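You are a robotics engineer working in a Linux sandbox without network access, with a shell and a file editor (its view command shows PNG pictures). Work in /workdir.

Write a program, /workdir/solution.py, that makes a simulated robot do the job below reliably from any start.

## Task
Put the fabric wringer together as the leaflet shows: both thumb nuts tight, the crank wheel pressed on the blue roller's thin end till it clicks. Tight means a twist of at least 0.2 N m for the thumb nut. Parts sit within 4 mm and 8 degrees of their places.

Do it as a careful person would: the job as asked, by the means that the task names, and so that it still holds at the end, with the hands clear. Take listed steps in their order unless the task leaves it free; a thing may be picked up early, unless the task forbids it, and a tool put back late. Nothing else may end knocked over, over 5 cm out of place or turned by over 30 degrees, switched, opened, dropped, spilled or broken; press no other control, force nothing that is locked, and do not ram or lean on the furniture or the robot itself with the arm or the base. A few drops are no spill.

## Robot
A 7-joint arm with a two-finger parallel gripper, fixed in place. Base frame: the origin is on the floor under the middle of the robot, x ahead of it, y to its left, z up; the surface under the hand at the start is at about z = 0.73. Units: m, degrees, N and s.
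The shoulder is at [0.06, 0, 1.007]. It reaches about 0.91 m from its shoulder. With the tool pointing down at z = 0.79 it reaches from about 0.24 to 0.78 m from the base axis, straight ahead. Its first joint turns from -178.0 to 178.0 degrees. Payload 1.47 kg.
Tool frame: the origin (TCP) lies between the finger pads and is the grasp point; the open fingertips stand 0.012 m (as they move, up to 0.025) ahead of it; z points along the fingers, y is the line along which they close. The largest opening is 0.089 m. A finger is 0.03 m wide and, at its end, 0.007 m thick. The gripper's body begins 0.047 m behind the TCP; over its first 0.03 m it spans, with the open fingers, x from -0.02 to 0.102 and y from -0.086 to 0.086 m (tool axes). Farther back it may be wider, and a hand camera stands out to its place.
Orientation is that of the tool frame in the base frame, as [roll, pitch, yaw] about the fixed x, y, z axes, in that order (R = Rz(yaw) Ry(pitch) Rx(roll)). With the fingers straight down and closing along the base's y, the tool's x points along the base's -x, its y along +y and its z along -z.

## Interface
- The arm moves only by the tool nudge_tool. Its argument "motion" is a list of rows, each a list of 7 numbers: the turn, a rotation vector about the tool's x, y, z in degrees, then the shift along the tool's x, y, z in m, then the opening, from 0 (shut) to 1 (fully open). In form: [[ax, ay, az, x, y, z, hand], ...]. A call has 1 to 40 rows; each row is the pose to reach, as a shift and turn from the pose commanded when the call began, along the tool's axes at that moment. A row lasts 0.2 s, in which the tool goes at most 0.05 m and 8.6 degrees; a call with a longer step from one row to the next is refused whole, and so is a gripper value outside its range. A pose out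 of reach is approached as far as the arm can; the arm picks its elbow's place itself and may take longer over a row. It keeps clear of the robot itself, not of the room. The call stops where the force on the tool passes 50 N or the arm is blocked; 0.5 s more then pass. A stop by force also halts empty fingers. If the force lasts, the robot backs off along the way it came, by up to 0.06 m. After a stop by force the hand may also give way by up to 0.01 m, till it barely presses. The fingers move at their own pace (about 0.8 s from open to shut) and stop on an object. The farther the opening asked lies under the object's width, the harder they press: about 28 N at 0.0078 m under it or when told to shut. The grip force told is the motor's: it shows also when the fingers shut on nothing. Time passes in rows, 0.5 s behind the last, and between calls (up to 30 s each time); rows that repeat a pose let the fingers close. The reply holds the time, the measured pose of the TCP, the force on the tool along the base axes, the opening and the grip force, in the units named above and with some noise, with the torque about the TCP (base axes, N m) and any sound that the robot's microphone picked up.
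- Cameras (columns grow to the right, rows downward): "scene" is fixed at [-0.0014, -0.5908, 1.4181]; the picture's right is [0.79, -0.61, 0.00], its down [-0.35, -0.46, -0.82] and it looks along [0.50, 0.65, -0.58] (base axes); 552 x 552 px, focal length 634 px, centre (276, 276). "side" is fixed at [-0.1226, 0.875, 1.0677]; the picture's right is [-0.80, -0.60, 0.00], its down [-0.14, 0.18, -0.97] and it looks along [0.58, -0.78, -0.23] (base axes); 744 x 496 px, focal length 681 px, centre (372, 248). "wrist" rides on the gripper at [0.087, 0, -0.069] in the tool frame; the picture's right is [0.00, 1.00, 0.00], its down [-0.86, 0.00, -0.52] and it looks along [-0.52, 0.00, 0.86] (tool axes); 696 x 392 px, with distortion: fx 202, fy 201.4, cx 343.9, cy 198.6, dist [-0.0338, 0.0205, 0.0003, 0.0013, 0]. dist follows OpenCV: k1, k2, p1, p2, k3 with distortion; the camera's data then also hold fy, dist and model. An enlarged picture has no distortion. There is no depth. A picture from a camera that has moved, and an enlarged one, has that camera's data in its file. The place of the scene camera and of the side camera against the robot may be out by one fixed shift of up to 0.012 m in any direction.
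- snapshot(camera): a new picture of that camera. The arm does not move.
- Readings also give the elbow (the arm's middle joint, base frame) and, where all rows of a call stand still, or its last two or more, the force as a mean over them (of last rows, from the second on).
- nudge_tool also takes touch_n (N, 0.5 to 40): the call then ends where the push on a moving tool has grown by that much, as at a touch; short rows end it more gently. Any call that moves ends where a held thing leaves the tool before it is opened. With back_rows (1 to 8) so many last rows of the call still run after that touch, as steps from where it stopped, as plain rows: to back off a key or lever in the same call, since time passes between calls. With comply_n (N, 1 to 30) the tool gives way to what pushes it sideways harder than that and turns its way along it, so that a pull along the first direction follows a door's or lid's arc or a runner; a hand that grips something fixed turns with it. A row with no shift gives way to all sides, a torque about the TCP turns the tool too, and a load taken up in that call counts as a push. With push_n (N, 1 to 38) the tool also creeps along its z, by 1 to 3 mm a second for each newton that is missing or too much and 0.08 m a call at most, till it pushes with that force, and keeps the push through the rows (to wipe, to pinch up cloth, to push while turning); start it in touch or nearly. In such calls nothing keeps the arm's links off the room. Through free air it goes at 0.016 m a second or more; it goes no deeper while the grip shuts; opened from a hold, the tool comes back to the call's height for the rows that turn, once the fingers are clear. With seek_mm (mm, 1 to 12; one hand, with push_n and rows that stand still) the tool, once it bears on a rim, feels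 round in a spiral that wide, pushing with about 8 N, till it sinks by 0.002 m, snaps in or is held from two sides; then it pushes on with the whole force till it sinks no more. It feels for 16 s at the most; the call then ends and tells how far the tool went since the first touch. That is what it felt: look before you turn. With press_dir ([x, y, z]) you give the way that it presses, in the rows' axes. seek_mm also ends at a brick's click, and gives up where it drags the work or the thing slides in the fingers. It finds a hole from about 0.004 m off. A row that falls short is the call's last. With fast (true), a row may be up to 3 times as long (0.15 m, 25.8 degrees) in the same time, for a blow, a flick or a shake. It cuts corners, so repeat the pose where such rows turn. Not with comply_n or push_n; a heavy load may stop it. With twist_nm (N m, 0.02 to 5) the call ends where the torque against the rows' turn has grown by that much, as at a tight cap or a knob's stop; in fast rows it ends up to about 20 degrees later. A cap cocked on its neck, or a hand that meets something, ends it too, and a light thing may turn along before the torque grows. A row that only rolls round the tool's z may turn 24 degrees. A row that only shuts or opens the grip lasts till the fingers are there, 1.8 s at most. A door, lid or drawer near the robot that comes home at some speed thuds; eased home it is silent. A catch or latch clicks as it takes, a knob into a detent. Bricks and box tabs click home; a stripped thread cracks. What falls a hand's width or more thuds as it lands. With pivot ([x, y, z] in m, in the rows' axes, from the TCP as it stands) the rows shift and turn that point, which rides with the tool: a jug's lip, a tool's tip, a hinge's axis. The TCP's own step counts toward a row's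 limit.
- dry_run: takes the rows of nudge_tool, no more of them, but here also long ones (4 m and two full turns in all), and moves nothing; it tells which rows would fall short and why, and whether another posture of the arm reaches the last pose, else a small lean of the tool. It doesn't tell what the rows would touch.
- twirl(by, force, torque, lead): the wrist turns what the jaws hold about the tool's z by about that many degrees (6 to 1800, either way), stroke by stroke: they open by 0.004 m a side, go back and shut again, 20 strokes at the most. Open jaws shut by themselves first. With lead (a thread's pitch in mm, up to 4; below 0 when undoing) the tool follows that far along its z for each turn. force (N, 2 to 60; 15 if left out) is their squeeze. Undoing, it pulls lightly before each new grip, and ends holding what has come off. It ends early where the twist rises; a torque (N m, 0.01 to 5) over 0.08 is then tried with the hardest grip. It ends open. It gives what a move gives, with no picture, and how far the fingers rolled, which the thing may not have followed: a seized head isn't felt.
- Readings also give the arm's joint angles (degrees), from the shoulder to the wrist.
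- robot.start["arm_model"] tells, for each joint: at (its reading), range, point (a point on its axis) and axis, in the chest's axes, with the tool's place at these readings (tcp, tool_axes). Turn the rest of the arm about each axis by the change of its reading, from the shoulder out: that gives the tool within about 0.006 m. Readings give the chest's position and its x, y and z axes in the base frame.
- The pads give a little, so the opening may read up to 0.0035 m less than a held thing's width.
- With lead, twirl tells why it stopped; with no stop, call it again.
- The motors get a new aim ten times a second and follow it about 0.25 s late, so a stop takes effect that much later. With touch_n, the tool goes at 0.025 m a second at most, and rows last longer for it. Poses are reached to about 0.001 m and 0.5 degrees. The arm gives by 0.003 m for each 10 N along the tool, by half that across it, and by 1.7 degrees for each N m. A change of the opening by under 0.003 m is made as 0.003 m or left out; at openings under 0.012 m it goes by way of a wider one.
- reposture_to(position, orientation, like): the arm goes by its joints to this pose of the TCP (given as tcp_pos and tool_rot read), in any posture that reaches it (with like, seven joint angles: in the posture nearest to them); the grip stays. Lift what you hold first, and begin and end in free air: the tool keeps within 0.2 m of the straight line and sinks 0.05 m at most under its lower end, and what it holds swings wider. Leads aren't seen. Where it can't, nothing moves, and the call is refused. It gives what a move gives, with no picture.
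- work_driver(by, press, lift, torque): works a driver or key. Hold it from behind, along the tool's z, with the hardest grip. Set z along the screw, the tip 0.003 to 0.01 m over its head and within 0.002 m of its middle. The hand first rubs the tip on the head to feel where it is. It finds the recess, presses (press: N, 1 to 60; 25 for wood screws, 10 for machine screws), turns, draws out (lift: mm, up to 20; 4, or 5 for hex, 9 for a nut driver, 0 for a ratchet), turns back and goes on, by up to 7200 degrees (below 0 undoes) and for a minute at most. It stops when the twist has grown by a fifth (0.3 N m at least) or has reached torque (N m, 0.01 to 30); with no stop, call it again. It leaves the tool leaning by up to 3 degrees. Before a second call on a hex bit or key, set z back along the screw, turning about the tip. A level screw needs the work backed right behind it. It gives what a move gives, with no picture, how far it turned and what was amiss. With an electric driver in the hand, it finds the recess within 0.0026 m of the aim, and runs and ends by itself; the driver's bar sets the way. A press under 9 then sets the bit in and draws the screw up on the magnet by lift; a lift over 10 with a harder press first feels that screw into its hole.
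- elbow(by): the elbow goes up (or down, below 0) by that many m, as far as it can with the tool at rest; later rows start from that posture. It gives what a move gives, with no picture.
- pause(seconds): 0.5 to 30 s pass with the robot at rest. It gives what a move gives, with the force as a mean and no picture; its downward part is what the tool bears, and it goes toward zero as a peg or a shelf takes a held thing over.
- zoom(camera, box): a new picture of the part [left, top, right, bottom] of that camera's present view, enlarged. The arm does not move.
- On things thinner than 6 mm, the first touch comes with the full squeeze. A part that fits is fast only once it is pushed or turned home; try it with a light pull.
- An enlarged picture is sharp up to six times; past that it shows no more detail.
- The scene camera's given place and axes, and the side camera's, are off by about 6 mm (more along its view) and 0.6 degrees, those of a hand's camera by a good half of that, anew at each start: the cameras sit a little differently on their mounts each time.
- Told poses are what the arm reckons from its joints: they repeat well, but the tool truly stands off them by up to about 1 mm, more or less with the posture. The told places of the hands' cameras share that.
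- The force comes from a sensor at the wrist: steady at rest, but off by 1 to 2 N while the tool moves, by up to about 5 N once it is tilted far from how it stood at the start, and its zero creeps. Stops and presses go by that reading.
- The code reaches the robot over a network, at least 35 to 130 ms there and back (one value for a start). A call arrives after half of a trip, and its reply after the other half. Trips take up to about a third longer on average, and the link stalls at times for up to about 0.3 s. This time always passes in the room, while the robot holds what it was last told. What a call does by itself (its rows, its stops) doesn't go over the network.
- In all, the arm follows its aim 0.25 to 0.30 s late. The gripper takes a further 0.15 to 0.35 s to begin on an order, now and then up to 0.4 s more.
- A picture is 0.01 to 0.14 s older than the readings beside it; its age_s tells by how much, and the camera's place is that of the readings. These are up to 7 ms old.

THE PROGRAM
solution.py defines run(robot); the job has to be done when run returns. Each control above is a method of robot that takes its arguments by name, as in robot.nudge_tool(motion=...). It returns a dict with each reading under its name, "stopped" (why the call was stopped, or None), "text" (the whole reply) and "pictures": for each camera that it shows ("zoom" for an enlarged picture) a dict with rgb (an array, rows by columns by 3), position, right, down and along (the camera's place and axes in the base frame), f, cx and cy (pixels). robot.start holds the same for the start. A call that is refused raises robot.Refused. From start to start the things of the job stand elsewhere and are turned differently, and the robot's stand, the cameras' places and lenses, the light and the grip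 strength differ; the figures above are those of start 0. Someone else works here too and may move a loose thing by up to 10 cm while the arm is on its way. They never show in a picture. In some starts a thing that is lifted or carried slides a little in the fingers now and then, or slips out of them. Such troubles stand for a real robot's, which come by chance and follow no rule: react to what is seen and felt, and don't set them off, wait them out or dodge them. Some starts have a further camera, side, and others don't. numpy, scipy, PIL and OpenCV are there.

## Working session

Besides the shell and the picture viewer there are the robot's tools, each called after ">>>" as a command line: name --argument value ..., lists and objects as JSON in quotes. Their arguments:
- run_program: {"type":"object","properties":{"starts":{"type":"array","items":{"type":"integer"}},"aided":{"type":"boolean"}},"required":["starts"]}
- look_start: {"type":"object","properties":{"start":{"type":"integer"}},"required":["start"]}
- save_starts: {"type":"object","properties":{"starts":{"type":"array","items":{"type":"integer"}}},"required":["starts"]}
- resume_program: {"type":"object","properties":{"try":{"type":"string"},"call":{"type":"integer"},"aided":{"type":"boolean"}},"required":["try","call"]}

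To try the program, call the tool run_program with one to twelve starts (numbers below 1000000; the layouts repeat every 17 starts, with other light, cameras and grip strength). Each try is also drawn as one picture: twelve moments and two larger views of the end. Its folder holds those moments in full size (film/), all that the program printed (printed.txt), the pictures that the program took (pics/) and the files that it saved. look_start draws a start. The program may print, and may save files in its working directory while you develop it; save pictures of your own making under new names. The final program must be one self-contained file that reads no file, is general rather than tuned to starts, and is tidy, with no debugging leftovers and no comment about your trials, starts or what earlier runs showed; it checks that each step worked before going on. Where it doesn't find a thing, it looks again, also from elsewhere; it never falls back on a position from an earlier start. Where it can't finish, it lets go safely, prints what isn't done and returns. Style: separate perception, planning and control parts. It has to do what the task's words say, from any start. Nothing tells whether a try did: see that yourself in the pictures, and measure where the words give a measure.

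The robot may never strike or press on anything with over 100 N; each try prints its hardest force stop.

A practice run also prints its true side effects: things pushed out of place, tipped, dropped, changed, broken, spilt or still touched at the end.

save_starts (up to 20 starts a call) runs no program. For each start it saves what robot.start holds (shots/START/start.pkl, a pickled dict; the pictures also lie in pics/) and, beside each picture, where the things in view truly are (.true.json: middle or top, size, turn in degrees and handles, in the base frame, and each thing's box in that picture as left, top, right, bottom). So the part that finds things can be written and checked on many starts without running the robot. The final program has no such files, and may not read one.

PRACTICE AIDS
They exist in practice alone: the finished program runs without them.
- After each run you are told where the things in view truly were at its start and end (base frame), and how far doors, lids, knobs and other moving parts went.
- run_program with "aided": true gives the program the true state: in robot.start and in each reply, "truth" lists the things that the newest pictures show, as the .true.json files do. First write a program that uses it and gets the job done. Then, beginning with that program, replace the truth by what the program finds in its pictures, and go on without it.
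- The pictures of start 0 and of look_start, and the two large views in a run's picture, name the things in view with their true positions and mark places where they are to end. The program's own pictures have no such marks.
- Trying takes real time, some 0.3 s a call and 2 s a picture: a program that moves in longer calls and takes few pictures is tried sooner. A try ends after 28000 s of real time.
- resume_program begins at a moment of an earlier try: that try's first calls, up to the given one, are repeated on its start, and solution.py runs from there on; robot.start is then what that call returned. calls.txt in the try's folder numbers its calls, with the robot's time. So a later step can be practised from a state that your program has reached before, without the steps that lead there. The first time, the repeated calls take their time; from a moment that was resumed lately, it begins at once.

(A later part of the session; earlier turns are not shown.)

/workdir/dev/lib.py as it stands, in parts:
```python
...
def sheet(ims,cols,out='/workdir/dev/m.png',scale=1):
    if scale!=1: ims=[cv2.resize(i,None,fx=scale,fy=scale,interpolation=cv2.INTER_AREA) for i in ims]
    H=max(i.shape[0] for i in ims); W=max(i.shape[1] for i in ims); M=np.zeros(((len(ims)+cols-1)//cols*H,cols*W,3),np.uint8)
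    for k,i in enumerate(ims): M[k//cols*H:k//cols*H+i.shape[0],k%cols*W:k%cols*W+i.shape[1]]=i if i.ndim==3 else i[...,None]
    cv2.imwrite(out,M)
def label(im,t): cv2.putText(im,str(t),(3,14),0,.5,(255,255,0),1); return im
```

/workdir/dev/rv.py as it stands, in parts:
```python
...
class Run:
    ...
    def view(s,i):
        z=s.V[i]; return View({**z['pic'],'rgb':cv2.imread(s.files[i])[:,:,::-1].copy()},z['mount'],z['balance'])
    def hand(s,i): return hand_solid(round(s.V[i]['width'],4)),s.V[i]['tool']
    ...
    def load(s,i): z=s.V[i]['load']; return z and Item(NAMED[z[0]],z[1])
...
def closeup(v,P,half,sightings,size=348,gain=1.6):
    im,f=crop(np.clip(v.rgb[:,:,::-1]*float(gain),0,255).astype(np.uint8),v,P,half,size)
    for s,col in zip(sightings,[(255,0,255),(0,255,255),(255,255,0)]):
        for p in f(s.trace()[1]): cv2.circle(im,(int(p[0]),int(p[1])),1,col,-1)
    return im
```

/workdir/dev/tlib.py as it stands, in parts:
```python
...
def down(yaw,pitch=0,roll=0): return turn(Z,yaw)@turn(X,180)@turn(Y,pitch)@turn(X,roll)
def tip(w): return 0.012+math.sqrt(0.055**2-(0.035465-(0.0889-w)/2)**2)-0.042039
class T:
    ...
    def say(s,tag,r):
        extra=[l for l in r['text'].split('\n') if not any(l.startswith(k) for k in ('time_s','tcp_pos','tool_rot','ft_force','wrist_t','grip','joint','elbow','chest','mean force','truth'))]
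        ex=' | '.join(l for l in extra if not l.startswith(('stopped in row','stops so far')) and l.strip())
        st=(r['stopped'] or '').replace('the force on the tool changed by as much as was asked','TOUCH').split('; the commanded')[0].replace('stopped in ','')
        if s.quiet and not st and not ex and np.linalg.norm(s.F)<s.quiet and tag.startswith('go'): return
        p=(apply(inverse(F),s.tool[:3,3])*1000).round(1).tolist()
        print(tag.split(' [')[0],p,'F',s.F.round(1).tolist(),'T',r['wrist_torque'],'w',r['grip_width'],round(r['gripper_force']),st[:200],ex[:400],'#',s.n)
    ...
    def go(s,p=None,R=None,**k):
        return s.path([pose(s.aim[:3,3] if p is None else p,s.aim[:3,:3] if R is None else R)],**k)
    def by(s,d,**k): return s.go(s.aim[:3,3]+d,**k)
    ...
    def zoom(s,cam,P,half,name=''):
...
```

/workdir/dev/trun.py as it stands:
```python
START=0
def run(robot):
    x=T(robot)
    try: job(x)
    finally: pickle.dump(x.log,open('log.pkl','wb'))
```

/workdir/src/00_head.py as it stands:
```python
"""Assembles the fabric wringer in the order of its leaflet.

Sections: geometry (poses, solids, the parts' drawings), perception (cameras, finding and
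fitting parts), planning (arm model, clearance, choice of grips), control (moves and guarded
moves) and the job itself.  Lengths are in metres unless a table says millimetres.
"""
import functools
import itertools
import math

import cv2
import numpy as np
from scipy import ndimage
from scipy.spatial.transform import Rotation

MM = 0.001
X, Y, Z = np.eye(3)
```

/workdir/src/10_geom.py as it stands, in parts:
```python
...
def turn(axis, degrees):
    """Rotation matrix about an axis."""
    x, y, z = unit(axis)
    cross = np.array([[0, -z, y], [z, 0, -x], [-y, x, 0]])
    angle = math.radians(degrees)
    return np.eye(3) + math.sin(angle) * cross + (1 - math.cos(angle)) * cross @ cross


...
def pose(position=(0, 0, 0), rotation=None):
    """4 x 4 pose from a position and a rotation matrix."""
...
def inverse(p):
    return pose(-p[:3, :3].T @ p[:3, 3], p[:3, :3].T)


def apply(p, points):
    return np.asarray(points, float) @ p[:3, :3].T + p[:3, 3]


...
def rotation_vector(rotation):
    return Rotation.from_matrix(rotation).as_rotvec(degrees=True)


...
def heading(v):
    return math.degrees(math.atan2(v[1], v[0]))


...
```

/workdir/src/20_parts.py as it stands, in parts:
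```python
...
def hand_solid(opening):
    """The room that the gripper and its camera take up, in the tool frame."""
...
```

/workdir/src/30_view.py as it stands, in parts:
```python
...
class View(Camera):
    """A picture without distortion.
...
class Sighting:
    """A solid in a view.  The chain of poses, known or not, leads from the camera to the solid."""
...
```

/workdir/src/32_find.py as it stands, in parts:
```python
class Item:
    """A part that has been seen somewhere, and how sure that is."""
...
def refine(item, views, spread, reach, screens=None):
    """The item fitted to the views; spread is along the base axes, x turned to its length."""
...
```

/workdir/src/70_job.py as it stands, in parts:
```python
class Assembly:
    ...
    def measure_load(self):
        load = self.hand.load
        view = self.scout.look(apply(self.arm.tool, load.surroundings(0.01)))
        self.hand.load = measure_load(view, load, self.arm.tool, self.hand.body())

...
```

```bash
cd /workdir && cat > dev/t7.py <<'EOF'
F=pose([0.4985,0.102,0.739],turn(Z,-90))
def fp(a,b,c): return apply(F,np.array([a,b,c])*MM)
def job(x):
    x.hand=0; x.quiet=99; R0=x.tool[:3,:3].copy()
    p=apply(inverse(F),x.tool[:3,3])*1000; print(p); a,b=p[:2]; b-=1.5
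    def trial(dx,dy,mode):
        x.go(fp(a+dx,b+dy,163),R0,step=0.005,hold=1); s=apply(inverse(F),x.tool[:3,3])*1000-[a,b,0]; f0=x.F; t=x.last['time_s']
        import io,contextlib
        with contextlib.redirect_stdout(io.StringIO()):
            if mode=='plain': r=x.go(fp(a+dx,b+dy,155),step=0.002,hold=2)
            if mode=='comply': r=x.go(fp(a+dx,b+dy,152),step=0.001,comply_n=1,touch_n=15)
            if mode=='pushc': r=x.go(hold=5,comply_n=1,push_n=8)
            if mode=='seek': r=x.go(hold=1,seek_mm=4,push_n=3)
        e=apply(inverse(F),x.tool[:3,3])*1000-[a,b,0]
        print(mode,dx,dy,s.round(1).tolist(),'->',e.round(1).tolist(),rotation_vector(x.tool[:3,:3]@R0.T).round(1),'F',(F[:3,:3].T@(x.F-f0)).round(1).tolist(),'T',(F[:3,:3].T@r['wrist_torque']).round(2).tolist(),(r['stopped'] or '')[:70],round(r['time_s']-t,1))
        if mode=='seek': print(r['text'].split('chest axes')[-1][45:300])
        x.by([0,0,0.739+0.168-x.aim[2,3]],step=0.01)
    for m in ('plain','comply','pushc'):
      for d in [(0,1.5),(0,-2),(2,1.5),(-2,2.5)]: trial(*d,m)
    for d in [(0,1.5),(2.5,-3)]: trial(*d,'seek')
    x.zoom('wrist',x.tool[:3,3]-[0,0,0.02],0.03,'after')
EOF
cat src/00_head.py src/10_geom.py dev/tlib.py dev/trun.py dev/t7.py > solution.py
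```

```text
(no output)
```

>>> resume_program --try "016_start0" --call 87

```text
start 0: the program ran to its end; ended at 218 s after 43 calls; force stops 0; side effects: wr bearing2 is still touched; picture: runs/019_start0/film.png
truly, at the start (base frame, m): wringer frame middle [0.499, 0.102, 0.819], turned -90.0 degrees; drip pan middle [0.438, -0.228, 0.747], turned -90.0 degrees; blue drive roller middle [0.489, 0.397, 0.764], turned 180.0 degrees; white roller middle [0.561, 0.407, 0.764], turned 180.0 degrees; top bar middle [0.389, 0.407, 0.745], turned -90.0 degrees; brass bearing middle [0.404, 0.214, 0.748], turned -45.0 degrees; pressure block middle [0.28, 0.197, 0.752], turned 60.0 degrees; red spring middle [0.292, 0.11, 0.749], turned -168.0 degrees; guide rod middle [0.523, -0.198, 0.757], turned 0.0 degrees; brass bearing middle [0.298, 0.074, 0.748], turned -68.0 degrees; pressure block middle [0.393, 0.116, 0.752], turned -91.0 degrees; red spring middle [0.482, -0.05, 0.749], turned -165.0 degrees; guide rod middle [0.571, -0.198, 0.757], turned 0.0 degrees; thumb nut middle [0.408, -0.019, 0.746], turned -84.0 degrees; thumb nut middle [0.343, -0.172, 0.746], turned -90.0 degrees; crank wheel middle [0.295, -0.039, 0.767], turned -177.0 degrees
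truly, at the end (base frame, m): wringer frame middle [0.499, 0.102, 0.819], turned -90.0 degrees; drip pan middle [0.499, 0.102, 0.76], turned 90.0 degrees; blue drive roller middle [0.489, 0.397, 0.764], turned 180.0 degrees; white roller middle [0.561, 0.407, 0.764], turned 180.0 degrees; top bar middle [0.389, 0.407, 0.745], turned -90.0 degrees; brass bearing middle [0.404, 0.214, 0.748], turned -45.0 degrees; pressure block middle [0.28, 0.197, 0.752], turned 60.0 degrees; red spring middle [0.292, 0.11, 0.749], turned -168.0 degrees; guide rod middle [0.523, -0.198, 0.757], turned 0.0 degrees; brass bearing middle [0.499, -0.002, 0.888], turned -90.0 degrees; pressure block middle [0.393, 0.116, 0.752], turned -91.0 degrees; red spring middle [0.482, -0.05, 0.749], turned -165.0 degrees; guide rod middle [0.571, -0.198, 0.757], turned 0.0 degrees; thumb nut middle [0.408, -0.019, 0.746], turned -84.0 degrees; thumb nut middle [0.343, -0.172, 0.746], turned -90.0 degrees; crank wheel middle [0.295, -0.039, 0.767], turned -177.0 degrees
[104.9   0.4 172.4]
plain 0 1.5 [0.1, 2.0, 163.9] -> [0.0, 1.7, 158.5] [ 0.1 -0.   0. ] F [-0.2, -4.1, 6.8] T [0.01, 0.03, 0.03]  1.8
plain 0 -2 [0.4, -1.7, 163.7] -> [-0.2, -0.6, 156.4] [-0.  -0.3 -0. ] F [0.4, 3.1, 1.3] T [0.08, -0.05, 0.02]  1.8
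plain 2 1.5 [1.9, 1.8, 163.2] -> [1.7, 2.0, 159.1] [ 0.2 -0.1  0. ] F [-1.4, -1.8, 6.5] T [-0.07, 0.05, -0.02]  1.9
plain -2 2.5 [-1.9, 2.8, 163.9] -> [-2.0, 2.9, 159.9] [-0.  -0.1  0. ] F [-0.1, -5.1, 9.0] T [-0.04, 0.02, 0.01]  1.8
comply 0 1.5 [0.6, 1.5, 163.6] -> [0.2, -0.1, 152.8] [0. 0. 0.] F [-0.2, 0.1, -0.1] T [0.02, -0.03, -0.01]  2.8
comply 0 -2 [-0.7, -2.1, 162.7] -> [-0.3, -0.4, 151.7] [ 0.1 -0.   0. ] F [0.1, 1.0, -0.2] T [0.04, -0.01, 0.0]  2.8
comply 2 1.5 [1.9, 1.8, 163.5] -> [1.1, 1.6, 158.2] [ 0.2  0.2 -0.4] F [-1.4, -4.0, 11.2] T [0.07, 0.11, 0.05]  2.9
comply -2 2.5 [-0.8, 1.6, 158.5] -> [-0.7, -0.1, 145.7] [-0.2  0.8  0.2] F [0.9, 2.0, -2.9] T [0.02, -0.05, 0.03]  2.8
pushc 0 1.5 [-0.6, 1.8, 163.6] -> [-0.6, -0.3, 153.3] [-0.  -0.   0.2] F [0.1, -1.2, 3.0] T [0.03, -0.01, 0.0]  1.8
pushc 0 -2 [-0.2, -2.1, 163.4] -> [0.0, -0.6, 146.4] [-0.  -0.   0.3] F [0.2, 1.3, 0.3] T [0.04, -0.06, -0.01]  1.8
pushc 2 1.5 [1.7, 1.4, 163.6] -> [0.7, -0.2, 154.7] [ 0.5  0.3 -0.1] F [-0.7, -1.3, 3.8] T [0.01, 0.01, 0.03]  1.8
pushc -2 2.5 [-0.9, 2.0, 163.5] -> [-0.4, 1.2, 158.0] [-0.  -0.3 -0.2] F [0.2, -2.3, 5.4] T [-0.03, -0.08, 0.04]  1.8
seek 0 1.5 [-1.2, 0.5, 160.1] -> [-0.3, 0.3, 112.5] [-0.5 -0.3  0.3] F [0.3, -0.1, 0.4] T [0.18, -0.07, -0.02]  9.2
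001, 0.0, 1.0]]
seek 2.5 -3 [3.0, -2.6, 160.6] -> [-0.2, 0.8, 112.6] [0.4 0.1 0.3] F [-0.1, -0.1, 1.1] T [0.08, -0.06, 0.0]  12.0
001, 0.0, 1.0]]
```

```bash
cd /workdir && cat > dev/q6.py <<'EOF'
exec(open('/workdir/dev/rv.py').read())
R=Run('016')
print(R.V[23]['mount'].round(4), R.V[23]['height'])
for i in (22,23,24,25,31,32,33,60,61,62): 
    z=R.V[i+1]; print(i,z['frame'][:3,3]*1e3,round(heading(z['frame'][:3,0]),2),z['load'] and z['load'][1][:3,3]*1e3,R.V[i]['tool'][:3,3]*1e3)
ims=[]
for i in (23,25):
    v=R.view(i); z=R.V[i+1]; L=R.load(i+1); T=R.V[i]['tool']
    P=apply(T@L.pose,[0,0,0])
    s=[Sighting.of(v,FRAME.solid,z['frame'],screens=[R.hand(i),(L.kind.solid,T@L.pose)]),Sighting.of(v,L.kind.solid,T@L.pose,screens=[R.hand(i)])]
    ims+=[closeup(v,P,0.04,[],600,2.2),closeup(v,P,0.04,s,600,2.2)]
sheet(ims,2)
EOF
OMP_NUM_THREADS=1 python dev/q6.py
```

```text
[[ 1. -0.  0. -0.]
 [ 0.  1.  0. -0.]
 [-0. -0.  1.  0.]
 [ 0.  0.  0.  1.]] 0.7378103121030861
22 [498.98 101.63 737.94] -90.21 [-0.73  0.46 28.  ] [498.3  -3.1 943.7]
23 [498.88 101.48 737.7 ] -90.2 [-0.2   0.57 28.31] [498.7  -2.7 911.7]
24 [499.02 101.53 737.67] -90.16 [-0.38  0.32 27.97] [498.7  -3.2 904. ]
25 [498.84 101.52 737.53] -90.19 [-0.2   0.67 27.75] [498.7  -2.8 903.8]
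31 [498.26 101.81 736.9 ] -90.33 [ 0.62  0.19 30.58] [506.2 206.6 946.9]
32 [498.23 101.85 736.83] -90.28 [ 0.7   0.01 30.73] [505.1 206.8 912.5]
33 [498.37 101.8  736.8 ] -90.3 [ 0.16  0.03 31.24] [505.  206.6 905.6]
60 [498.9  101.78 737.53] -90.13 [-1.78 -0.06 31.52] [499.9  -3.2 914.6]
61 [498.77 101.56 737.4 ] -90.14 [-1.88  0.24 31.83] [500.8  -3.3 907.8]
62 [498.63 101.64 737.38] -90.12 [-1.69  0.28 31.5 ] [501.6  -2.2 906.9]
```

View /workdir/dev/m.png

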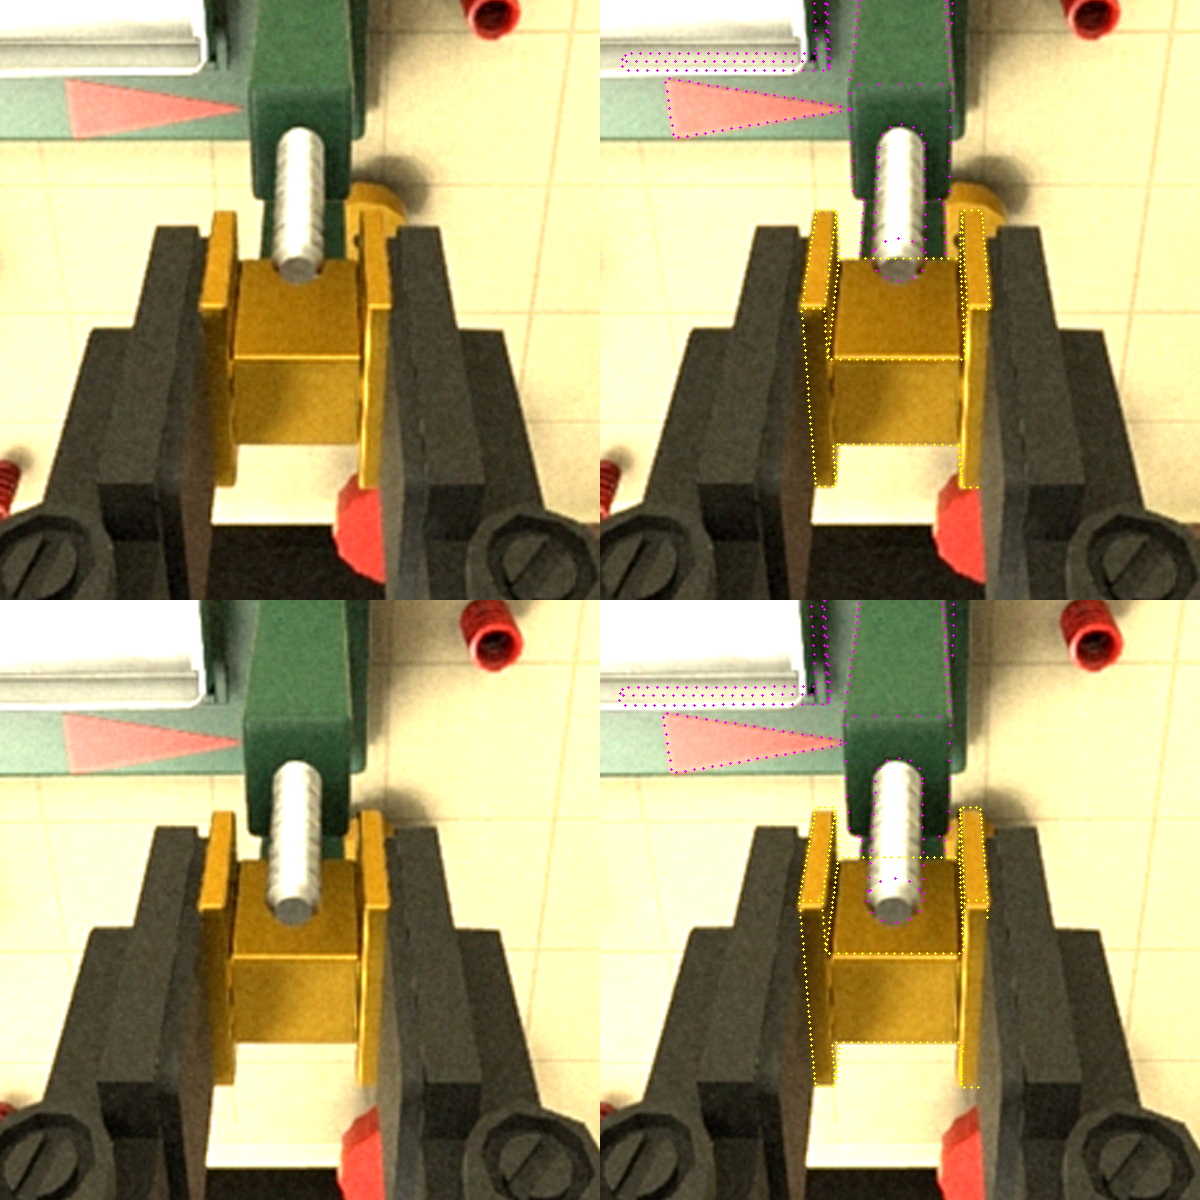

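```bash
cd /workdir && cat > dev/t7.py <<'EOF'
F=pose([0.4985,0.102,0.739],turn(Z,-90))
def fp(a,b,c): return apply(F,np.array([a,b,c])*MM)
def job(x):
    x.hand=0; x.quiet=0; R0=x.tool[:3,:3].copy()
    p=apply(inverse(F),x.tool[:3,3])*1000; print(p); a,b=p[:2]; b-=1.6
    x.go(fp(a,b,163),R0,step=0.005,hold=1)
    x.zoom('wrist',x.tool[:3,3]-[0,0,0.025],0.05,'above')
    x.go(hold=3,comply_n=1,push_n=6)
    x.go(hold=3)
    x.zoom('wrist',x.tool[:3,3]-[0,0,0.025],0.05,'in')
    x.zoom('wrist',x.tool[:3,3]-[0,0,0.025],0.025,'in')
    r=x.zoom('scene',x.tool[:3,3]-[0,0,0.025],0.03,'in'); print(r['truth'])
    c=x.aim[:3,3].copy()
    for d in ((0,1),(0,2),(0,-1),(0,-2),(1,0),(2,0),(-1,0),(-2,0)):
        x.go(c+F[:3,:3]@[*d,0]*MM,hold=3)
EOF
cat src/00_head.py src/10_geom.py dev/tlib.py dev/trun.py dev/t7.py > solution.py
```

```text
(no output)
```

>>> resume_program --try "016_start0" --call 87 --aided true

```text
start 0: the program ran to its end; ended at 155 s after 15 calls; force stops 0; side effects: wr bearing2 is still touched; picture: runs/020_start0/film.png
truly, at the start (base frame, m): wringer frame middle [0.499, 0.102, 0.819], turned -90.0 degrees; drip pan middle [0.438, -0.228, 0.747], turned -90.0 degrees; blue drive roller middle [0.489, 0.397, 0.764], turned 180.0 degrees; white roller middle [0.561, 0.407, 0.764], turned 180.0 degrees; top bar middle [0.389, 0.407, 0.745], turned -90.0 degrees; brass bearing middle [0.404, 0.214, 0.748], turned -45.0 degrees; pressure block middle [0.28, 0.197, 0.752], turned 60.0 degrees; red spring middle [0.292, 0.11, 0.749], turned -168.0 degrees; guide rod middle [0.523, -0.198, 0.757], turned 0.0 degrees; brass bearing middle [0.298, 0.074, 0.748], turned -68.0 degrees; pressure block middle [0.393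, 0.116, 0.752], turned -91.0 degrees; red spring middle [0.482, -0.05, 0.749], turned -165.0 degrees; guide rod middle [0.571, -0.198, 0.757], turned 0.0 degrees; thumb nut middle [0.408, -0.019, 0.746], turned -84.0 degrees; thumb nut middle [0.343, -0.172, 0.746], turned -90.0 degrees; crank wheel middle [0.295, -0.039, 0.767], turned -177.0 degrees
truly, at the end (base frame, m): wringer frame middle [0.499, 0.102, 0.819], turned -90.0 degrees; drip pan middle [0.499, 0.102, 0.76], turned 90.0 degrees; blue drive roller middle [0.489, 0.397, 0.764], turned 180.0 degrees; white roller middle [0.561, 0.407, 0.764], turned 180.0 degrees; top bar middle [0.389, 0.407, 0.745], turned -90.0 degrees; brass bearing middle [0.404, 0.214, 0.748], turned -45.0 degrees; pressure block middle [0.28, 0.197, 0.752], turned 60.0 degrees; red spring middle [0.292, 0.11, 0.749], turned -168.0 degrees; guide rod middle [0.523, -0.198, 0.757], turned 0.0 degrees; brass bearing middle [0.498, -0.002, 0.875], turned -91.0 degrees; pressure block middle [0.393, 0.116, 0.752], turned -91.0 degrees; red spring middle [0.482, -0.05, 0.749], turned -165.0 degrees; guide rod middle [0.571, -0.198, 0.757], turned 0.0 degrees; thumb nut middle [0.408, -0.019, 0.746], turned -84.0 degrees; thumb nut middle [0.343, -0.172, 0.746], turned -90.0 degrees; crank wheel middle [0.295, -0.039, 0.767], turned -177.0 degrees
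, 0.764], 'size': [0.036, 0.036, 0.238], 'yaw': 180.0, 'tilt': 90, 'foot_top_z': [0.743, 0.784]}, {'name': 'top bar', 'centre': [0.389, 0.407, 0.745], 'size': [0.242, 0.056, 0.012], 'yaw': -90.0, 'tilt': 0, 'foot_top_z': [0.739, 0.751]}, {'name': 'brass bearing', 'centre': [0.404, 0.214, 0.748], 'size': [0.021, 0.03, 0.018], 'yaw': -45.0, 'tilt': 0, 'foot_top_z': [0.739, 0.757]}, {'name': 'pressure block', 'centre': [0.28, 0.197, 0.752], 'size': [0.021, 0.03, 0.027], 'yaw': 60.0, 'tilt': 0, 'foot_top_z': [0.739, 0.766]}, {'name': 'red spring', 'centre': [0.292, 0.11, 0.749], 'size': [0.014, 0.014, 0.02], 'yaw': -168.0, 'tilt': 0, 'foot_top_z': [0.739, 0.759]}, {'name': 'guide rod', 'centre': [0.523, -0.198, 0.757], 'size': [0.018, 0.018, 0.242], 'yaw': 0.0, 'tilt': 90, 'foot_top_z': [0.747, 0.767]}, {'name': 'brass bearing', 'centre': [0.499, -0.003, 0.875], 'size': [0.021, 0.03, 0.018], 'yaw': -90.0, 'tilt': 0, 'foot_top_z': [0.866, 0.885]}, {'name': 'pressure block', 'centre': [0.393, 0.116, 0.752], 'size': [0.021, 0.03, 0.027], 'yaw': -91.0, 'tilt': 0, 'foot_top_z': [0.739, 0.766]}, {'name': 'red spring', 'centre': [0.482, -0.05, 0.749], 'size': [0.014, 0.014, 0.02], 'yaw': -165.0, 'tilt': 0, 'foot_top_z': [0.739, 0.759]}, {'name': 'guide rod', 'centre': [0.571, -0.198, 0.757], 'size': [0.018, 0.018, 0.242], 'yaw': 0.0, 'tilt': 90, 'foot_top_z': [0.747, 0.767]}, {'name': 'thumb nut', 'centre': [0.408, -0.019, 0.746], 'size': [0.028, 0.028, 0.015], 'yaw': -84.0, 'tilt': 0, 'foot_top_z': [0.739, 0.754]}, {'name': 'thumb nut', 'centre': [0.343, -0.172, 0.746], 'size': [0.028, 0.028, 0.015], 'yaw': -90.0, 'tilt': 0, 'foot_top_z': [0.739, 0.754]}, {'name': 'crank wheel', 'centre': [0.295, -0.039, 0.767], 'size': [0.056, 0.056, 0.056], 'yaw': -177.0, 'tilt': 0, 'foot_top_z':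 [0.739, 0.795]}]
go [105.2, -0.5, 153.6] F [-0.4, 0.1, -0.4] T [-0.02, -0.05, 0.0] w 0.0211 28   # 9
go [105.2, -0.1, 153.0] F [-2.9, -0.2, -0.3] T [-0.03, 0.0, 0.01] w 0.0211 28   # 10
go [105.0, -1.7, 153.6] F [0.4, 0.1, -0.3] T [-0.04, -0.03, 0.0] w 0.0211 28   # 11
go [105.0, -1.8, 153.6] F [3.4, 0.3, -1.0] T [-0.02, -0.13, 0.02] w 0.0211 28   # 12
go [105.4, -1.0, 153.3] F [-0.4, 0.9, -0.6] T [-0.02, -0.05, 0.01] w 0.0211 28   # 13
go [105.4, -1.0, 153.3] F [-1.1, 3.2, 0.0] T [0.05, -0.03, 0.05] w 0.0211 28   # 14
go [104.4, -1.1, 153.3] F [0.0, -0.6, -0.5] T [-0.05, -0.05, 0.02] w 0.0211 28   # 15
go [104.4, -1.2, 153.3] F [0.3, -3.0, -0.4] T [-0.09, -0.04, 0.05] w 0.0211 28   # 16
```

```bash
cd /workdir && cat > dev/q7.py <<'EOF'
exec(open('/workdir/dev/rv.py').read())
R=Run('016'); z=R.V[24]; L=R.load(24)
log=pickle.load(open('runs/020_start0/log.pkl','rb')); ims=[]
for name,p,Rm,pic in log[:3]:
    T=pose(p,Rm); v=View(pic,z['mount'],z['balance']); hand=(hand_solid(0.0211),T)
    l=measure_load(v,L,T,hand); f=Item(FRAME,z['frame'])
    for r in (4,2): f=refine(f,[v],(4,4,1,0,0,1.5),r*MM,[[hand,(l.kind.solid,T@l.pose)]])
    P=inverse(f.pose)@T@l.pose
    print(name,p*1e3,'load',l.pose[:3,3]*1e3,round(l.merit,2),'frame',f.pose[:3,3]*1e3,round(f.merit,2),'rel',P[:3,3]*1e3,rotation_vector(P[:3,:3]))
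    s=[Sighting.of(v,FRAME.solid,f.pose,screens=[hand,(L.kind.solid,T@l.pose)]),Sighting.of(v,L.kind.solid,T@l.pose,screens=[hand,f.body])]
    if len(ims)==0 or 1: ims+=[closeup(v,apply(T@l.pose,[0,0,0.005]),0.025,s,600,1.8)]
ims.append(cv2.resize(log[3][3]['rgb'][:,:,::-1],(600,600)))
sheet(ims,2)
EOF
OMP_NUM_THREADS=1 python dev/q7.py
```

```text
above [497.4  -3.1 902.5] load [-0.04  0.5  27.63] 0.89 frame [499.48 101.3  738.43] 0.73 rel [104.86  -1.7  136.45] [-1.72 -0.12  0.12]
in [498.   -3.2 892.6] load [ 1.02  0.56 27.07] 0.74 frame [499.56 101.37 737.84] 0.7 rel [105.1    0.11 127.69] [-0.31 -0.24  0.22]
in [498.   -3.2 892.6] load [ 0.83  0.45 27.23] 0.83 frame [499.85 101.79 737.73] 0.87 rel [105.4   -0.04 127.65] [-0.2  -0.04  0.48]
```

View /workdir/dev/m.png

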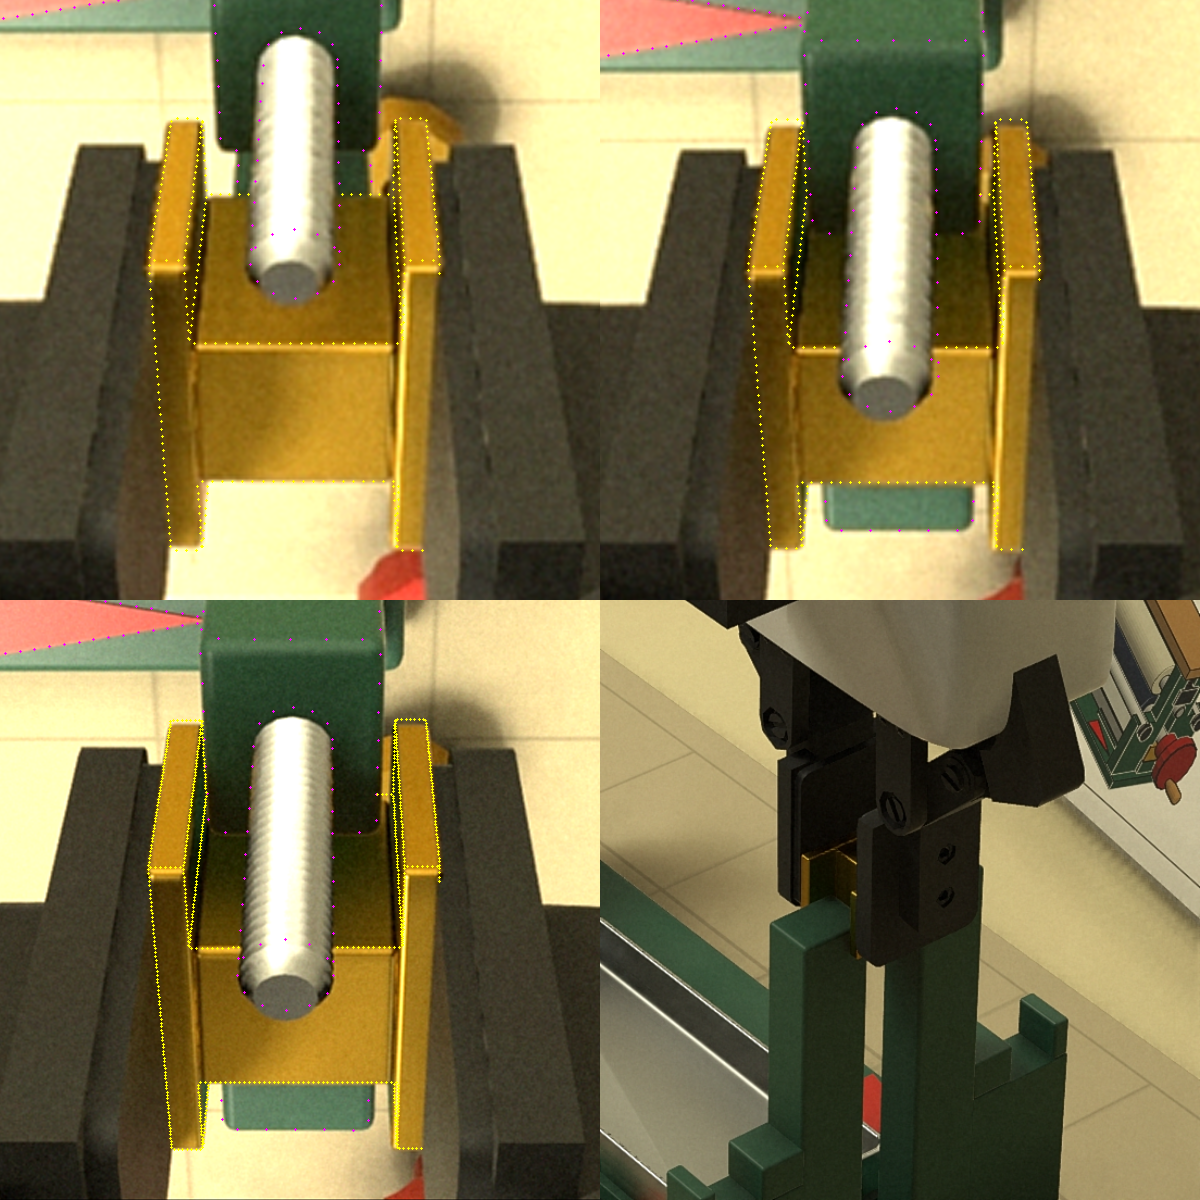

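```bash
cd /workdir && cat > dev/t8.py <<'EOF'
F=pose([0.4985,0.102,0.739],turn(Z,-90))
def fp(a,b,c): return apply(F,np.array([a,b,c])*MM)
def job(x):
    x.quiet=99
    x.go(fp(0,-80,260),down(0),w=0.0)
    for name,a,b,z,w in (('mat',0,-85,0,0),('mat',0,-85,0,.02),('mat',0,-100,0,.036),('plate',0,0,14,0),('plate',0,0,14,.02),('post',105,-22,134,0),('stud',105,17.5,160,0),('post',-105,22,134,0),('mat',160,0,0,0)):
        x.go([*x.aim[:2,3],0.739+0.21],w=w); x.go(fp(a,b,210)); x.go(fp(a,b,z+35),hold=1)
        for k in range(2):
            x.go(fp(a,b,z+15),touch_n=3,step=0.003,tag='go'); 
            print(name,w,x.w,'tip z',round((x.tool[2,3]-0.739-tip(x.w))*1e3,2),x.F.round(1)); x.go(fp(a,b,z+33),hold=1)
    x.by([0,0,0.2])
EOF
sed -i 's/if s.quiet and not st and not ex/if s.quiet>98 and tag.startswith("go"): return\n        if s.quiet and not st and not ex/' dev/tlib.py
cat src/00_head.py src/10_geom.py dev/tlib.py dev/trun.py dev/t8.py > solution.py
```

```text
(no output)
```

>>> resume_program --try "016_start0" --call 53

```text
start 0: the program ran to its end; ended at 176 s after 65 calls; force stops 2, the hardest at 60 N; side effects: none; picture: runs/021_start0/film.png
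truly, at the start (base frame, m): wringer frame middle [0.499, 0.102, 0.819], turned -90.0 degrees; drip pan middle [0.438, -0.228, 0.747], turned -90.0 degrees; blue drive roller middle [0.489, 0.397, 0.764], turned 180.0 degrees; white roller middle [0.561, 0.407, 0.764], turned 180.0 degrees; top bar middle [0.389, 0.407, 0.745], turned -90.0 degrees; brass bearing middle [0.404, 0.214, 0.748], turned -45.0 degrees; pressure block middle [0.28, 0.197, 0.752], turned 60.0 degrees; red spring middle [0.292, 0.11, 0.749], turned -168.0 degrees; guide rod middle [0.523, -0.198, 0.757], turned 0.0 degrees; brass bearing middle [0.298, 0.074, 0.748], turned -68.0 degrees; pressure block middle [0.393, 0.116, 0.752], turned -91.0 degrees; red spring middle [0.482, -0.05, 0.749], turned -165.0 degrees; guide rod middle [0.571, -0.198, 0.757], turned 0.0 degrees; thumb nut middle [0.408, -0.019, 0.746], turned -84.0 degrees; thumb nut middle [0.343, -0.172, 0.746], turned -90.0 degrees; crank wheel middle [0.295, -0.039, 0.767], turned -177.0 degrees
truly, at the end (base frame, m): wringer frame middle [0.498, 0.102, 0.819], turned -90.0 degrees; drip pan middle [0.438, -0.228, 0.747], turned -90.0 degrees; blue drive roller middle [0.489, 0.397, 0.764], turned 180.0 degrees; white roller middle [0.561, 0.407, 0.764], turned 180.0 degrees; top bar middle [0.389, 0.407, 0.745], turned -90.0 degrees; brass bearing middle [0.404, 0.214, 0.748], turned -45.0 degrees; pressure block middle [0.28, 0.197, 0.752], turned 60.0 degrees; red spring middle [0.292, 0.11, 0.749], turned -168.0 degrees; guide rod middle [0.523, -0.198, 0.757], turned 0.0 degrees; brass bearing middle [0.298, 0.074, 0.748], turned -68.0 degrees; pressure block middle [0.388, 0.146, 0.752], turned -88.0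 degrees; red spring middle [0.482, -0.048, 0.749], turned -164.0 degrees; guide rod middle [0.571, -0.198, 0.757], turned 0.0 degrees; thumb nut middle [0.408, -0.019, 0.746], turned -84.0 degrees; thumb nut middle [0.343, -0.172, 0.746], turned -90.0 degrees; crank wheel middle [0.295, -0.039, 0.767], turned -177.0 degrees
mat 0 0.0 tip z 9.08 [ 0.  -0.2  1.7]
mat 0 0.0 tip z 8.18 [0.  0.  0.1]
mat 0.02 0.02 tip z 17.75 [-0.2 -0.4  1.2]
mat 0.02 0.0204 tip z 9.25 [-0.4 -0.4  2.9]
mat 0.036 0.036 tip z 0.28 [-0.3  0.1  0.7]
mat 0.036 0.036 tip z 0.28 [-0.5 -0.1  0.8]
plate 0 0.0 tip z 12.88 [-0.2  0.2  0. ]
plate 0 0.0 tip z 12.88 [-0.4  0.2 -0.1]
plate 0.02 0.02 tip z 12.95 [-0.4  0.   0.6]
plate 0.02 0.02 tip z 13.05 [-0.6 -0.1  0.4]
post 0 0.0 tip z 133.58 [-0.7  0.8  1.8]
post 0 0.0 tip z 133.78 [-0.4  0.1  0.2]
stud 0 0.0 tip z 159.68 [-0.6  0.1  0.3]
stud 0 0.0 tip z 159.68 [-0.5  0.1  0.6]
post 0 0.0 tip z 133.48 [-0.6  0.2  0.9]
post 0 0.0 tip z 133.68 [-0.5  0.   0.4]
mat 0 0.0 tip z 19.48 [-1.5 -0.3  4.7]
mat 0 0.0 tip z 19.28 [-1.6 -0.4  5.1]
```

```bash
cd /workdir && grep -h "fitted\|confirm" runs/016_start0/log.txt | cut -c1-170 | head -24; cat dev/dims.py dev/data.py dev/cal1.py
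```

```text
57 95s  confirm drip pan pic17 [0.8 0.6 0.7][0.  0.  0.4] up 1.0 z 0.0 true[-0.2  0.4  1.1] tilt0
75 121s  fitted drip pan (0.93, '[0.3 0.  1.4][-0.6  0.4  0.3]') true[0.3 0.3 0.8] tilt0
78 126s  confirm bearing pic21 [ 0.2 -0.3  0.3][-0.8  0.6  1.2] up 1.0 z 0.0 true[0.8 0.1 1.2] tilt0
116 172s  fitted bearing (0.92, '[0.6 0.6 0.2][-0.4 -1.2  0.5]') true[ 0.7 -0.1  1.2] tilt0
119 180s  confirm bearing pic30 [ 1.   0.  -0.4][ 0.9 -1.1 -0.2] up 1.0 z -0.0 true[-0.  -0.4  1.2] tilt0
201 272s  fitted bearing (0.93, '[-0.5  0.2 -0.3][-0.7  1.4  1.5]') true[-0.1  0.2  0.8] tilt0
204 278s  confirm blue roller pic50 [0.4 0.3 0.5][-0.1 -0.  -0. ] up 0.0 z 23.9 true[ 0.1 -0.   2.3] tilt90
222 304s  fitted blue roller (0.8, '[0.2 0.2 0.3][-0.   0.6  0.2]') true[-0.1 -0.3  1.2] tilt90
225 310s  confirm white roller pic54 [ 0.1  0.4 -5.5][-0.1 -0.   0. ] up 0.0 z 24.7 true[-0.2  0.4  1.5] tilt90
243 336s  fitted white roller (0.76, '[0.2 0.3 0.4][-0.   0.7  0.1]') true[0.2 0.2 1.3] tilt90
246 344s  confirm pressure block pic58 [ 0.1  0.1 -0.4][0.2 1.  1.2] up 1.0 z 0.0 true[ 0.7 -0.1  1.2] tilt0
349 461s  confirm pressure block pic82 [0.5 1.6 0. ][ 0.   0.  -0.6] up 1.0 z 0.0 true[0.5 0.1 1.2] tilt0
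443 565s  fitted pressure block (0.88, '[0.  0.6 0.1][ 0.5 -0.5  0.5]') true[ 0.1 -0.1  0.7] tilt0
447 574s  confirm pressure block pic105 [ 0.3 -0.4  0.3][ 0.2 -0.9  1.2] up 1.0 z -0.0 true[ 0.4 -0.   1.2] tilt0
552 697s  confirm pressure block pic129 [-0.5  2.  -0. ][-0.   0.   0.5] up 1.0 z -0.1 true[0.3 0.4 1.3] tilt0
704 874s  confirm pressure block pic164 [-0.5  1.7  0.1][ 0. -0.  0.] up 1.0 z -0.0 true[ 0.  -0.1  1.2] tilt0
750 926s  fitted pressure block (0.83, '[0.7 0.3 0.2][ 0.1 -0.   0.7]') true[-0.1  0.1  0.5] tilt0
753 934s  confirm spring pic175 [0.8 0.5 0.3][ 0.9 -0.1 -0. ] up 1.0 z 0.0 true[-0.2 -0.5  1.2] tilt0
891 1089s  fitted spring (0.81, '[0.1 0.2 0. ][ 0.  -0.5  0. ]') true[-2.2  1.  13.8] tilt57
894 1101s SETBACK it isn't where it was seen ['fit', 'fetch', 'take', 'approach', 'confirm']
928 1153s SETBACK it isn't where it was seen ['fit', 'fetch', 'take', 'approach', 'confirm']
962 1205s SETBACK it isn't where it was seen ['fit', 'fetch', 'take', 'approach', 'confirm']
996 1257s SETBACK it isn't where it was seen ['fit', 'fetch', 'take', 'approach', 'confirm']
1030 1310s SETBACK it isn't where it was seen ['fit', 'fetch', 'take', 'approach', 'confirm']
exec(open('/workdir/dev/lib.py').read())
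Ms=pickle.load(open('/workdir/dev/mounts.pkl','rb')); PP=pickle.load(open('/workdir/dev/poses.pkl','rb'))
def views(name,z0):
    out=[]
    for s in range(17):
        J=load(s)
        for z in J['log']:
            if z['name']!=name: continue
            v=View(pic(z),Ms[s]); i=min([i for i,t in enumerate(J['truth']) if t['name']==name],key=lambda i:np.linalg.norm(v.project(PP[s][i][:3,3])-v.size/2))
            p=PP[s][i].copy()
            if (J['truth'][i]['tilt'] and KIND[name].small) or J['truth'][i]['foot_top_z'][0]<0.735: continue
            p[2,3]=z0; out.append((v,p))
    return out[::2] if len(out)>20 else out
def tune(name,z0,mk,D,rng=0.9):
    V=views(name,z0)
    def cost(so):
        c=[]
        for v,p in V:
            S=Sighting.of(v,so,p); _,u,n=S.trace(); o,g=v.find_edges(u,n,max(2,1.2*MM*S.scale)); o=o/S.scale/MM
            c.append(np.mean(np.clip(g/.2,0,1)/(1+(o/0.25)**2)))
        return -np.mean(c)
    for rnd in range(3):
        so=mk(D)
        for j,(v,p) in enumerate(V):
            U=Unknown(pose(p[:3,3]),(2,2,0,0,0,2)); R=pose(rotation=p[:3,:3]); fit([Sighting.of(v,so,U,R)],1.5*MM); V[j]=(v,U.pose@R)
        for k in D:
            c=[D[k]+d*rng/(1+rnd) for d in(0,-1,-.5,.5,1)]; D[k]=round(c[int(np.argmin([cost(mk({**D,k:x})) for x in c]))],2)
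    print(name,D,round(cost(mk(D)),3),flush=True)
def sl(d,*peg): return Solid([(e*d['i'],e*d['o'],-d['l'],d['l'],0,d['h']) for e in ENDS]+[(-d['i'],d['i'],-d['c'],d['c'],0,d['h'])],peg)
def ro(d,*t): return Solid(cylinders=[(0,0,d['R'],-d['l'],d['l']),(0,0,d['j'],-d['e'],d['e'])]+[(0,0,d['c'],e*d['c0'],e*d['c1']) for e in ENDS]+list(t))
if sys.argv[1]=='a':
    tune('brass bearing',.739,sl,dict(i=7.9,o=10.3,l=14.8,h=18,c=7.1),.3)
    tune('pressure block',.739,lambda d:sl(d,(0,0,d['r'],d['h'],d['p'])),dict(i=7.9,o=10.3,l=14.8,h=18,c=7.1,r=3.9,p=26.3),.3)
    tune('red spring',.739,lambda d:Solid(cylinders=[(0,0,d['r'],d['b'],d['h'])],rings=[(0,0,d['i'],d['h'])]),dict(r=6.8,b=0,h=20,i=4.7),.4)
    tune('thumb nut',.739,lambda d:Solid(cylinders=[(0,0,d['r'],d['b'],d['h'])],rings=[(0,0,d['i'],d['h'])]),dict(r=13.7,b=4.8,h=15,i=3.25),.3)
    tune('crank wheel',.739,lambda d:Solid(cylinders=[(0,0,d['r'],d['b'],d['h'])]),dict(r=27.4,b=19.7,h=30.4),.5)
else:
    tune('drip pan',.739,lambda d:Solid([(-d['l'],d['l'],-d['w'],d['w'],0,16)]),dict(l=79.5,w=27.7))
    tune('top bar',.739,lambda d:Solid([(-d['l'],d['l'],-d['w'],d['w'],0,12)],rings=[(e*d['x'],e*d['y'],d['r'],12) for e in ENDS]),dict(l=121,w=28,x=105,y=17.5,r=3.85),.4)
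    tune('blue drive roller',.7635,lambda d:ro(d,(0,0,d['t'],d['e'],d['te'])),dict(R=18,l=75,j=7,e=119,c=11,c0=87,c1=90.5,t=5,te=138.5),1.4)
    tune('white roller',.7635,ro,dict(R=18,l=75,j=7,e=119,c=11,c0=87,c1=90.5),1.4)
    tune('guide rod',.757,lambda d:Solid(cylinders=[(0,0,d['r'],-d['a'],d['a'])]+[(0,0,d['c'],e*d['a'],e*d['b']) for e in ENDS]),dict(r=6,a=114.5,b=121,c=8.8),.6)
import json,glob,cv2,numpy as np
def rundir(s): return sorted(glob.glob(f'/workdir/runs/01[234]_start{s}'))[-1]
def load(s):
    d=rundir(s); J=json.load(open(d+'/log.json')); fs=sorted(glob.glob(d+'/pics/*_zoom.png'))
    assert len(fs)==len(J['log'])
    for z,f in zip(J['log'],fs): z['file']=f
    return J
def pic(z): return {**{k:z[k] for k in ('position','right','down','along','f','cx','cy')},'rgb':cv2.imread(z['file'])[:,:,::-1].copy()}
exec(open('/workdir/dev/lib.py').read())
out={}; ims=[]
for s in range(17):
    J=load(s); t0=time.time()
    F=Unknown(truepose(J['truth'][0]),(5,5,0,0,0,2)); M=Unknown(np.eye(4),(4,4,4,.5,.5,.5))
    zs=[z for z in J['log'] if z['name']=='frame']+[z for z in J['log'] if z['name']=='survey'][1:2]
    S=[]
    for z in zs:
        v=View(pic(z)); S.append(Sighting(v,FRAME.solid,M,inverse(v.told),Unknown(pose(F.guess[:3,3]),(.3,.3,.3,.03,.03,.03)),pose(-F.guess[:3,3]),F,screens=[(hand_solid(z['w']),np.array(z['tool']))]))
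    fit(S,9*MM); fit(S,3*MM)
    z=J['log'][1]; v=View(pic(z),M.pose); P=Unknown(np.array(z['tool']),(2,2,2,0,0,0)); sp=Sighting.of(v,pads_solid(z['w']),P); fit([sp],3*MM)
    print(s,(M.deviation*[4,4,4,.5,.5,.5]),'F',(F.deviation*[5,5,0,0,0,2])[[0,1,5]],'sup',np.array([q.support() for q in S]),'pads',P.deviation[:3]*2,round(sp.support(),2),round(time.time()-t0,1))
    out[s]=M.pose
    if s in(0,9,13): ims+=[overlay(S[0].view,S[:1]),overlay(v,[sp],2)]
sheet(ims,2); pickle.dump(out,open('/workdir/dev/mounts.pkl','wb'))
```

```bash
cd /workdir && sed -n 526,545p runs/016_start0/log.txt | cut -c1-190; sed -n 616,637p runs/016_start0/log.txt | cut -c1-190
```

```text
750 926s STEP spring 1
753 934s   find spring94
753 934s  confirm spring pic175 [0.8 0.5 0.3][ 0.9 -0.1 -0. ] up 1.0 z 0.0 true[-0.2 -0.5  1.2] tilt0
753 934s  pick spring cost 0.4 tilt 0 0 drop 6 open 30 [ 24. -34.   3. 167.   1.  47.  -4.]
755 937s   feel False from [ 0.3 -0.3 -0.2] at [  -7.8 -206.5   39.9] off [0.3 0.2 0.3] F [ 0.1 -0.1  0. ] T [ 2.  2. -1.] w 0.03
760 944s   load pic176 0.93 [3.7 0.2 1.3][  0.7 -21.4   0.1]
760 944s   frame pic176 0.79 [ 0.3  0.7 -0.6][ 0.   0.  -0.1]
762 946s   load pic177 0.88 [-0.5  0.5  0.6][-0.1 -0.1  0.1]
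762 946s   frame pic177 0.8 [-0.3 -0.2 -0.4][0. 0. 0.]
764 949s   feel True from [-0.4 -0.4 -0.3] at [103.4  -9.5 170.4] off [-0.6 -0.2  1.8] F [-0.3 -0.2  0.3] T [3. 1. 1.] w 0.0136
766 951s   load pic178 0.9 [-0.5 -0.4  0.3][ 0.3 -0.8  0.1]
766 951s   frame pic178 0.78 [-0.1  0.   0.1][ 0.  0. -0.]
768 954s   feel True from [0.  0.2 0.2] at [104.4  -9.7 170.3] off [ 0.  -0.6  1.3] F [ 0.  -0.3  0.5] T [7. 3. 2.] w 0.0136
770 955s   load pic179 0.87 [-0.4  0.   0.7][ 0.1 -1.8  0. ]
770 955s   frame pic179 0.87 [-0.  -0.1  0. ][ 0.  0. -0.]
772 958s   feel False from [-0.3 -0.6  0.1] at [103.1  -9.3 170.1] off [-0.3  0.1  0.5] F [-0.6 -0.2  1.9] T [1. 0. 1.] w 0.0136
773 959s   feel True from [-0.3  0.1  0.5] at [103.   -9.7 169.9] off [-0.4 -0.3  9.8] F [ 0.7  0.3 -1.7] T [-2.  3. -1.] w 0.0136
775 960s   load pic180 0.86 [-0.2  0.1  0.5][ 0.1 -2.1  0.1]
775 960s   frame pic180 0.79 [0.3 0.  0.2][0. 0. 0.]
777 963s   feel False from [-0.5  0.   0.7] at [104.8  -9.5 170. ] off [-0.3  0.4  0.2] F [-0.4 -0.1  0.4] T [ 2. -3.  1.] w 0.0136
863 1053s STEP spring 3
866 1058s   load pic198 0.85 [ 0.2  0.  -0.6][-0.2  0.2 -0.1]
867 1061s   ! nudge_tool None out of reach, approached as far as the arm can: row 4 (row 4: the arm would meet the robot's body; short by 0.008 m and 0.0 degrees)
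867 1061s SETBACK the arm stopped short ['fit', 'set_down', 'move', 'move']
868 1062s STEP spring 4
871 1066s   load pic199 0.87 [ 0.3 -0.2 -0.2][  0.1 -12.1   0. ]
871 1066s   frame pic199 0.77 [0.  0.1 0.1][ 0.  0. -0.]
873 1069s   load pic200 0.85 [ 1.2 -0.3 -0.5][0.1 0.1 0. ]
873 1069s   frame pic200 0.82 [-0.2 -0.2 -0.2][0.  0.  0.1]
875 1072s   feel True from [-0.9 -1.1 -0.7] at [104.6 -14.7 168. ] off [-0.3 -0.9  4. ] F [ 0.4 -0.1 -0.2] T [-3. -3. -3.] w 0.0136
877 1073s   load pic201 0.75 [ 4.8 -0.1  0.6][ 0.  11.5 -0. ]
877 1073s   frame pic201 0.85 [ 0.1 -0.1 -0. ][ 0.  0. -0.]
879 1076s   feel False from [-0.4 -0.3  0.8] at [104.6 -15.8 164.4] off [-0.4  0.   0.5] F [-0.3 -0.1  0.1] T [ 2. -4.  2.] w 0.0136
880 1077s   feel True from [-0.4  0.   0.5] at [104.4 -16.  162.1] off [-0.6 -0.2  7.7] F [-0.4  0.2  1. ] T [-3.  1. -2.] w 0.0136
882 1079s   load pic202 0.83 [-5.7 -0.1  4.7][-0.1  9.1 -0.1]
882 1079s   frame pic202 0.88 [ 0.1 -0.2 -0.1][0. 0. 0.]
884 1082s   feel False from [-0.  -0.1 -0. ] at [104.2  -9.9 171.4] off [ 0.1  0.2 -0. ] F [ 0.1  0.  -0.1] T [ 0.  1. -1.] w 0.0136
885 1083s   feel False from [ 0.1  0.2 -0. ] at [104.  -10.1 162.6] off [-0.1  0.   0.7] F [-1.4  0.2  2.3] T [2. 2. 2.] w 0.0136
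891 1089s   frame pic203 0.67 [-0.   0.4  0.6][ 0.  0. -0.]
891 1089s  fitted spring (0.81, '[0.1 0.2 0. ][ 0.  -0.5  0. ]') true[-2.2  1.  13.8] tilt57
891 1089s STEP spring 1
894 1101s   find
```

```bash
cd /workdir && cat > dev/q6.py <<'EOF'
exec(open('/workdir/dev/rv.py').read())
R=Run('016')
ims=[]
for i in (176,177,178,180,201,202):
    v=R.view(i); z=R.V[i+1]; L=R.load(i+1) or R.load(i); T=R.V[i]['tool']
    P=apply(T,[8*MM,0,0.03])
    s=[Sighting.of(v,L.kind.solid,T@L.pose,screens=[R.hand(i)])]
    ims+=[label(closeup(v,P,0.025,s,400,1.8),i)]
v=R.view(203); F=R.V[204]['frame']; S=F@pose([.105,0,.1133])
ims+=[closeup(v,S[:3,3]+.01*Z,0.03,[],400,1.5),closeup(v,S[:3,3]+.01*Z,0.03,[Sighting.of(v,SPRING.solid,S,screens=[(FRAME.solid,F)])],400,1.5)]
v=R.view(175); S=R.V[175]['loose']; P=[p for n,p,m in S if n=='spring']; P=min(P,key=lambda p:np.linalg.norm(p[:3,3]-R.V[175]['tool'][:3,3]))
ims+=[closeup(v,P[:3,3]+.01*Z,0.03,[],400,1.5)]
sheet(ims,3)
EOF
OMP_NUM_THREADS=1 python dev/q6.py
```

```text
(no output)
```

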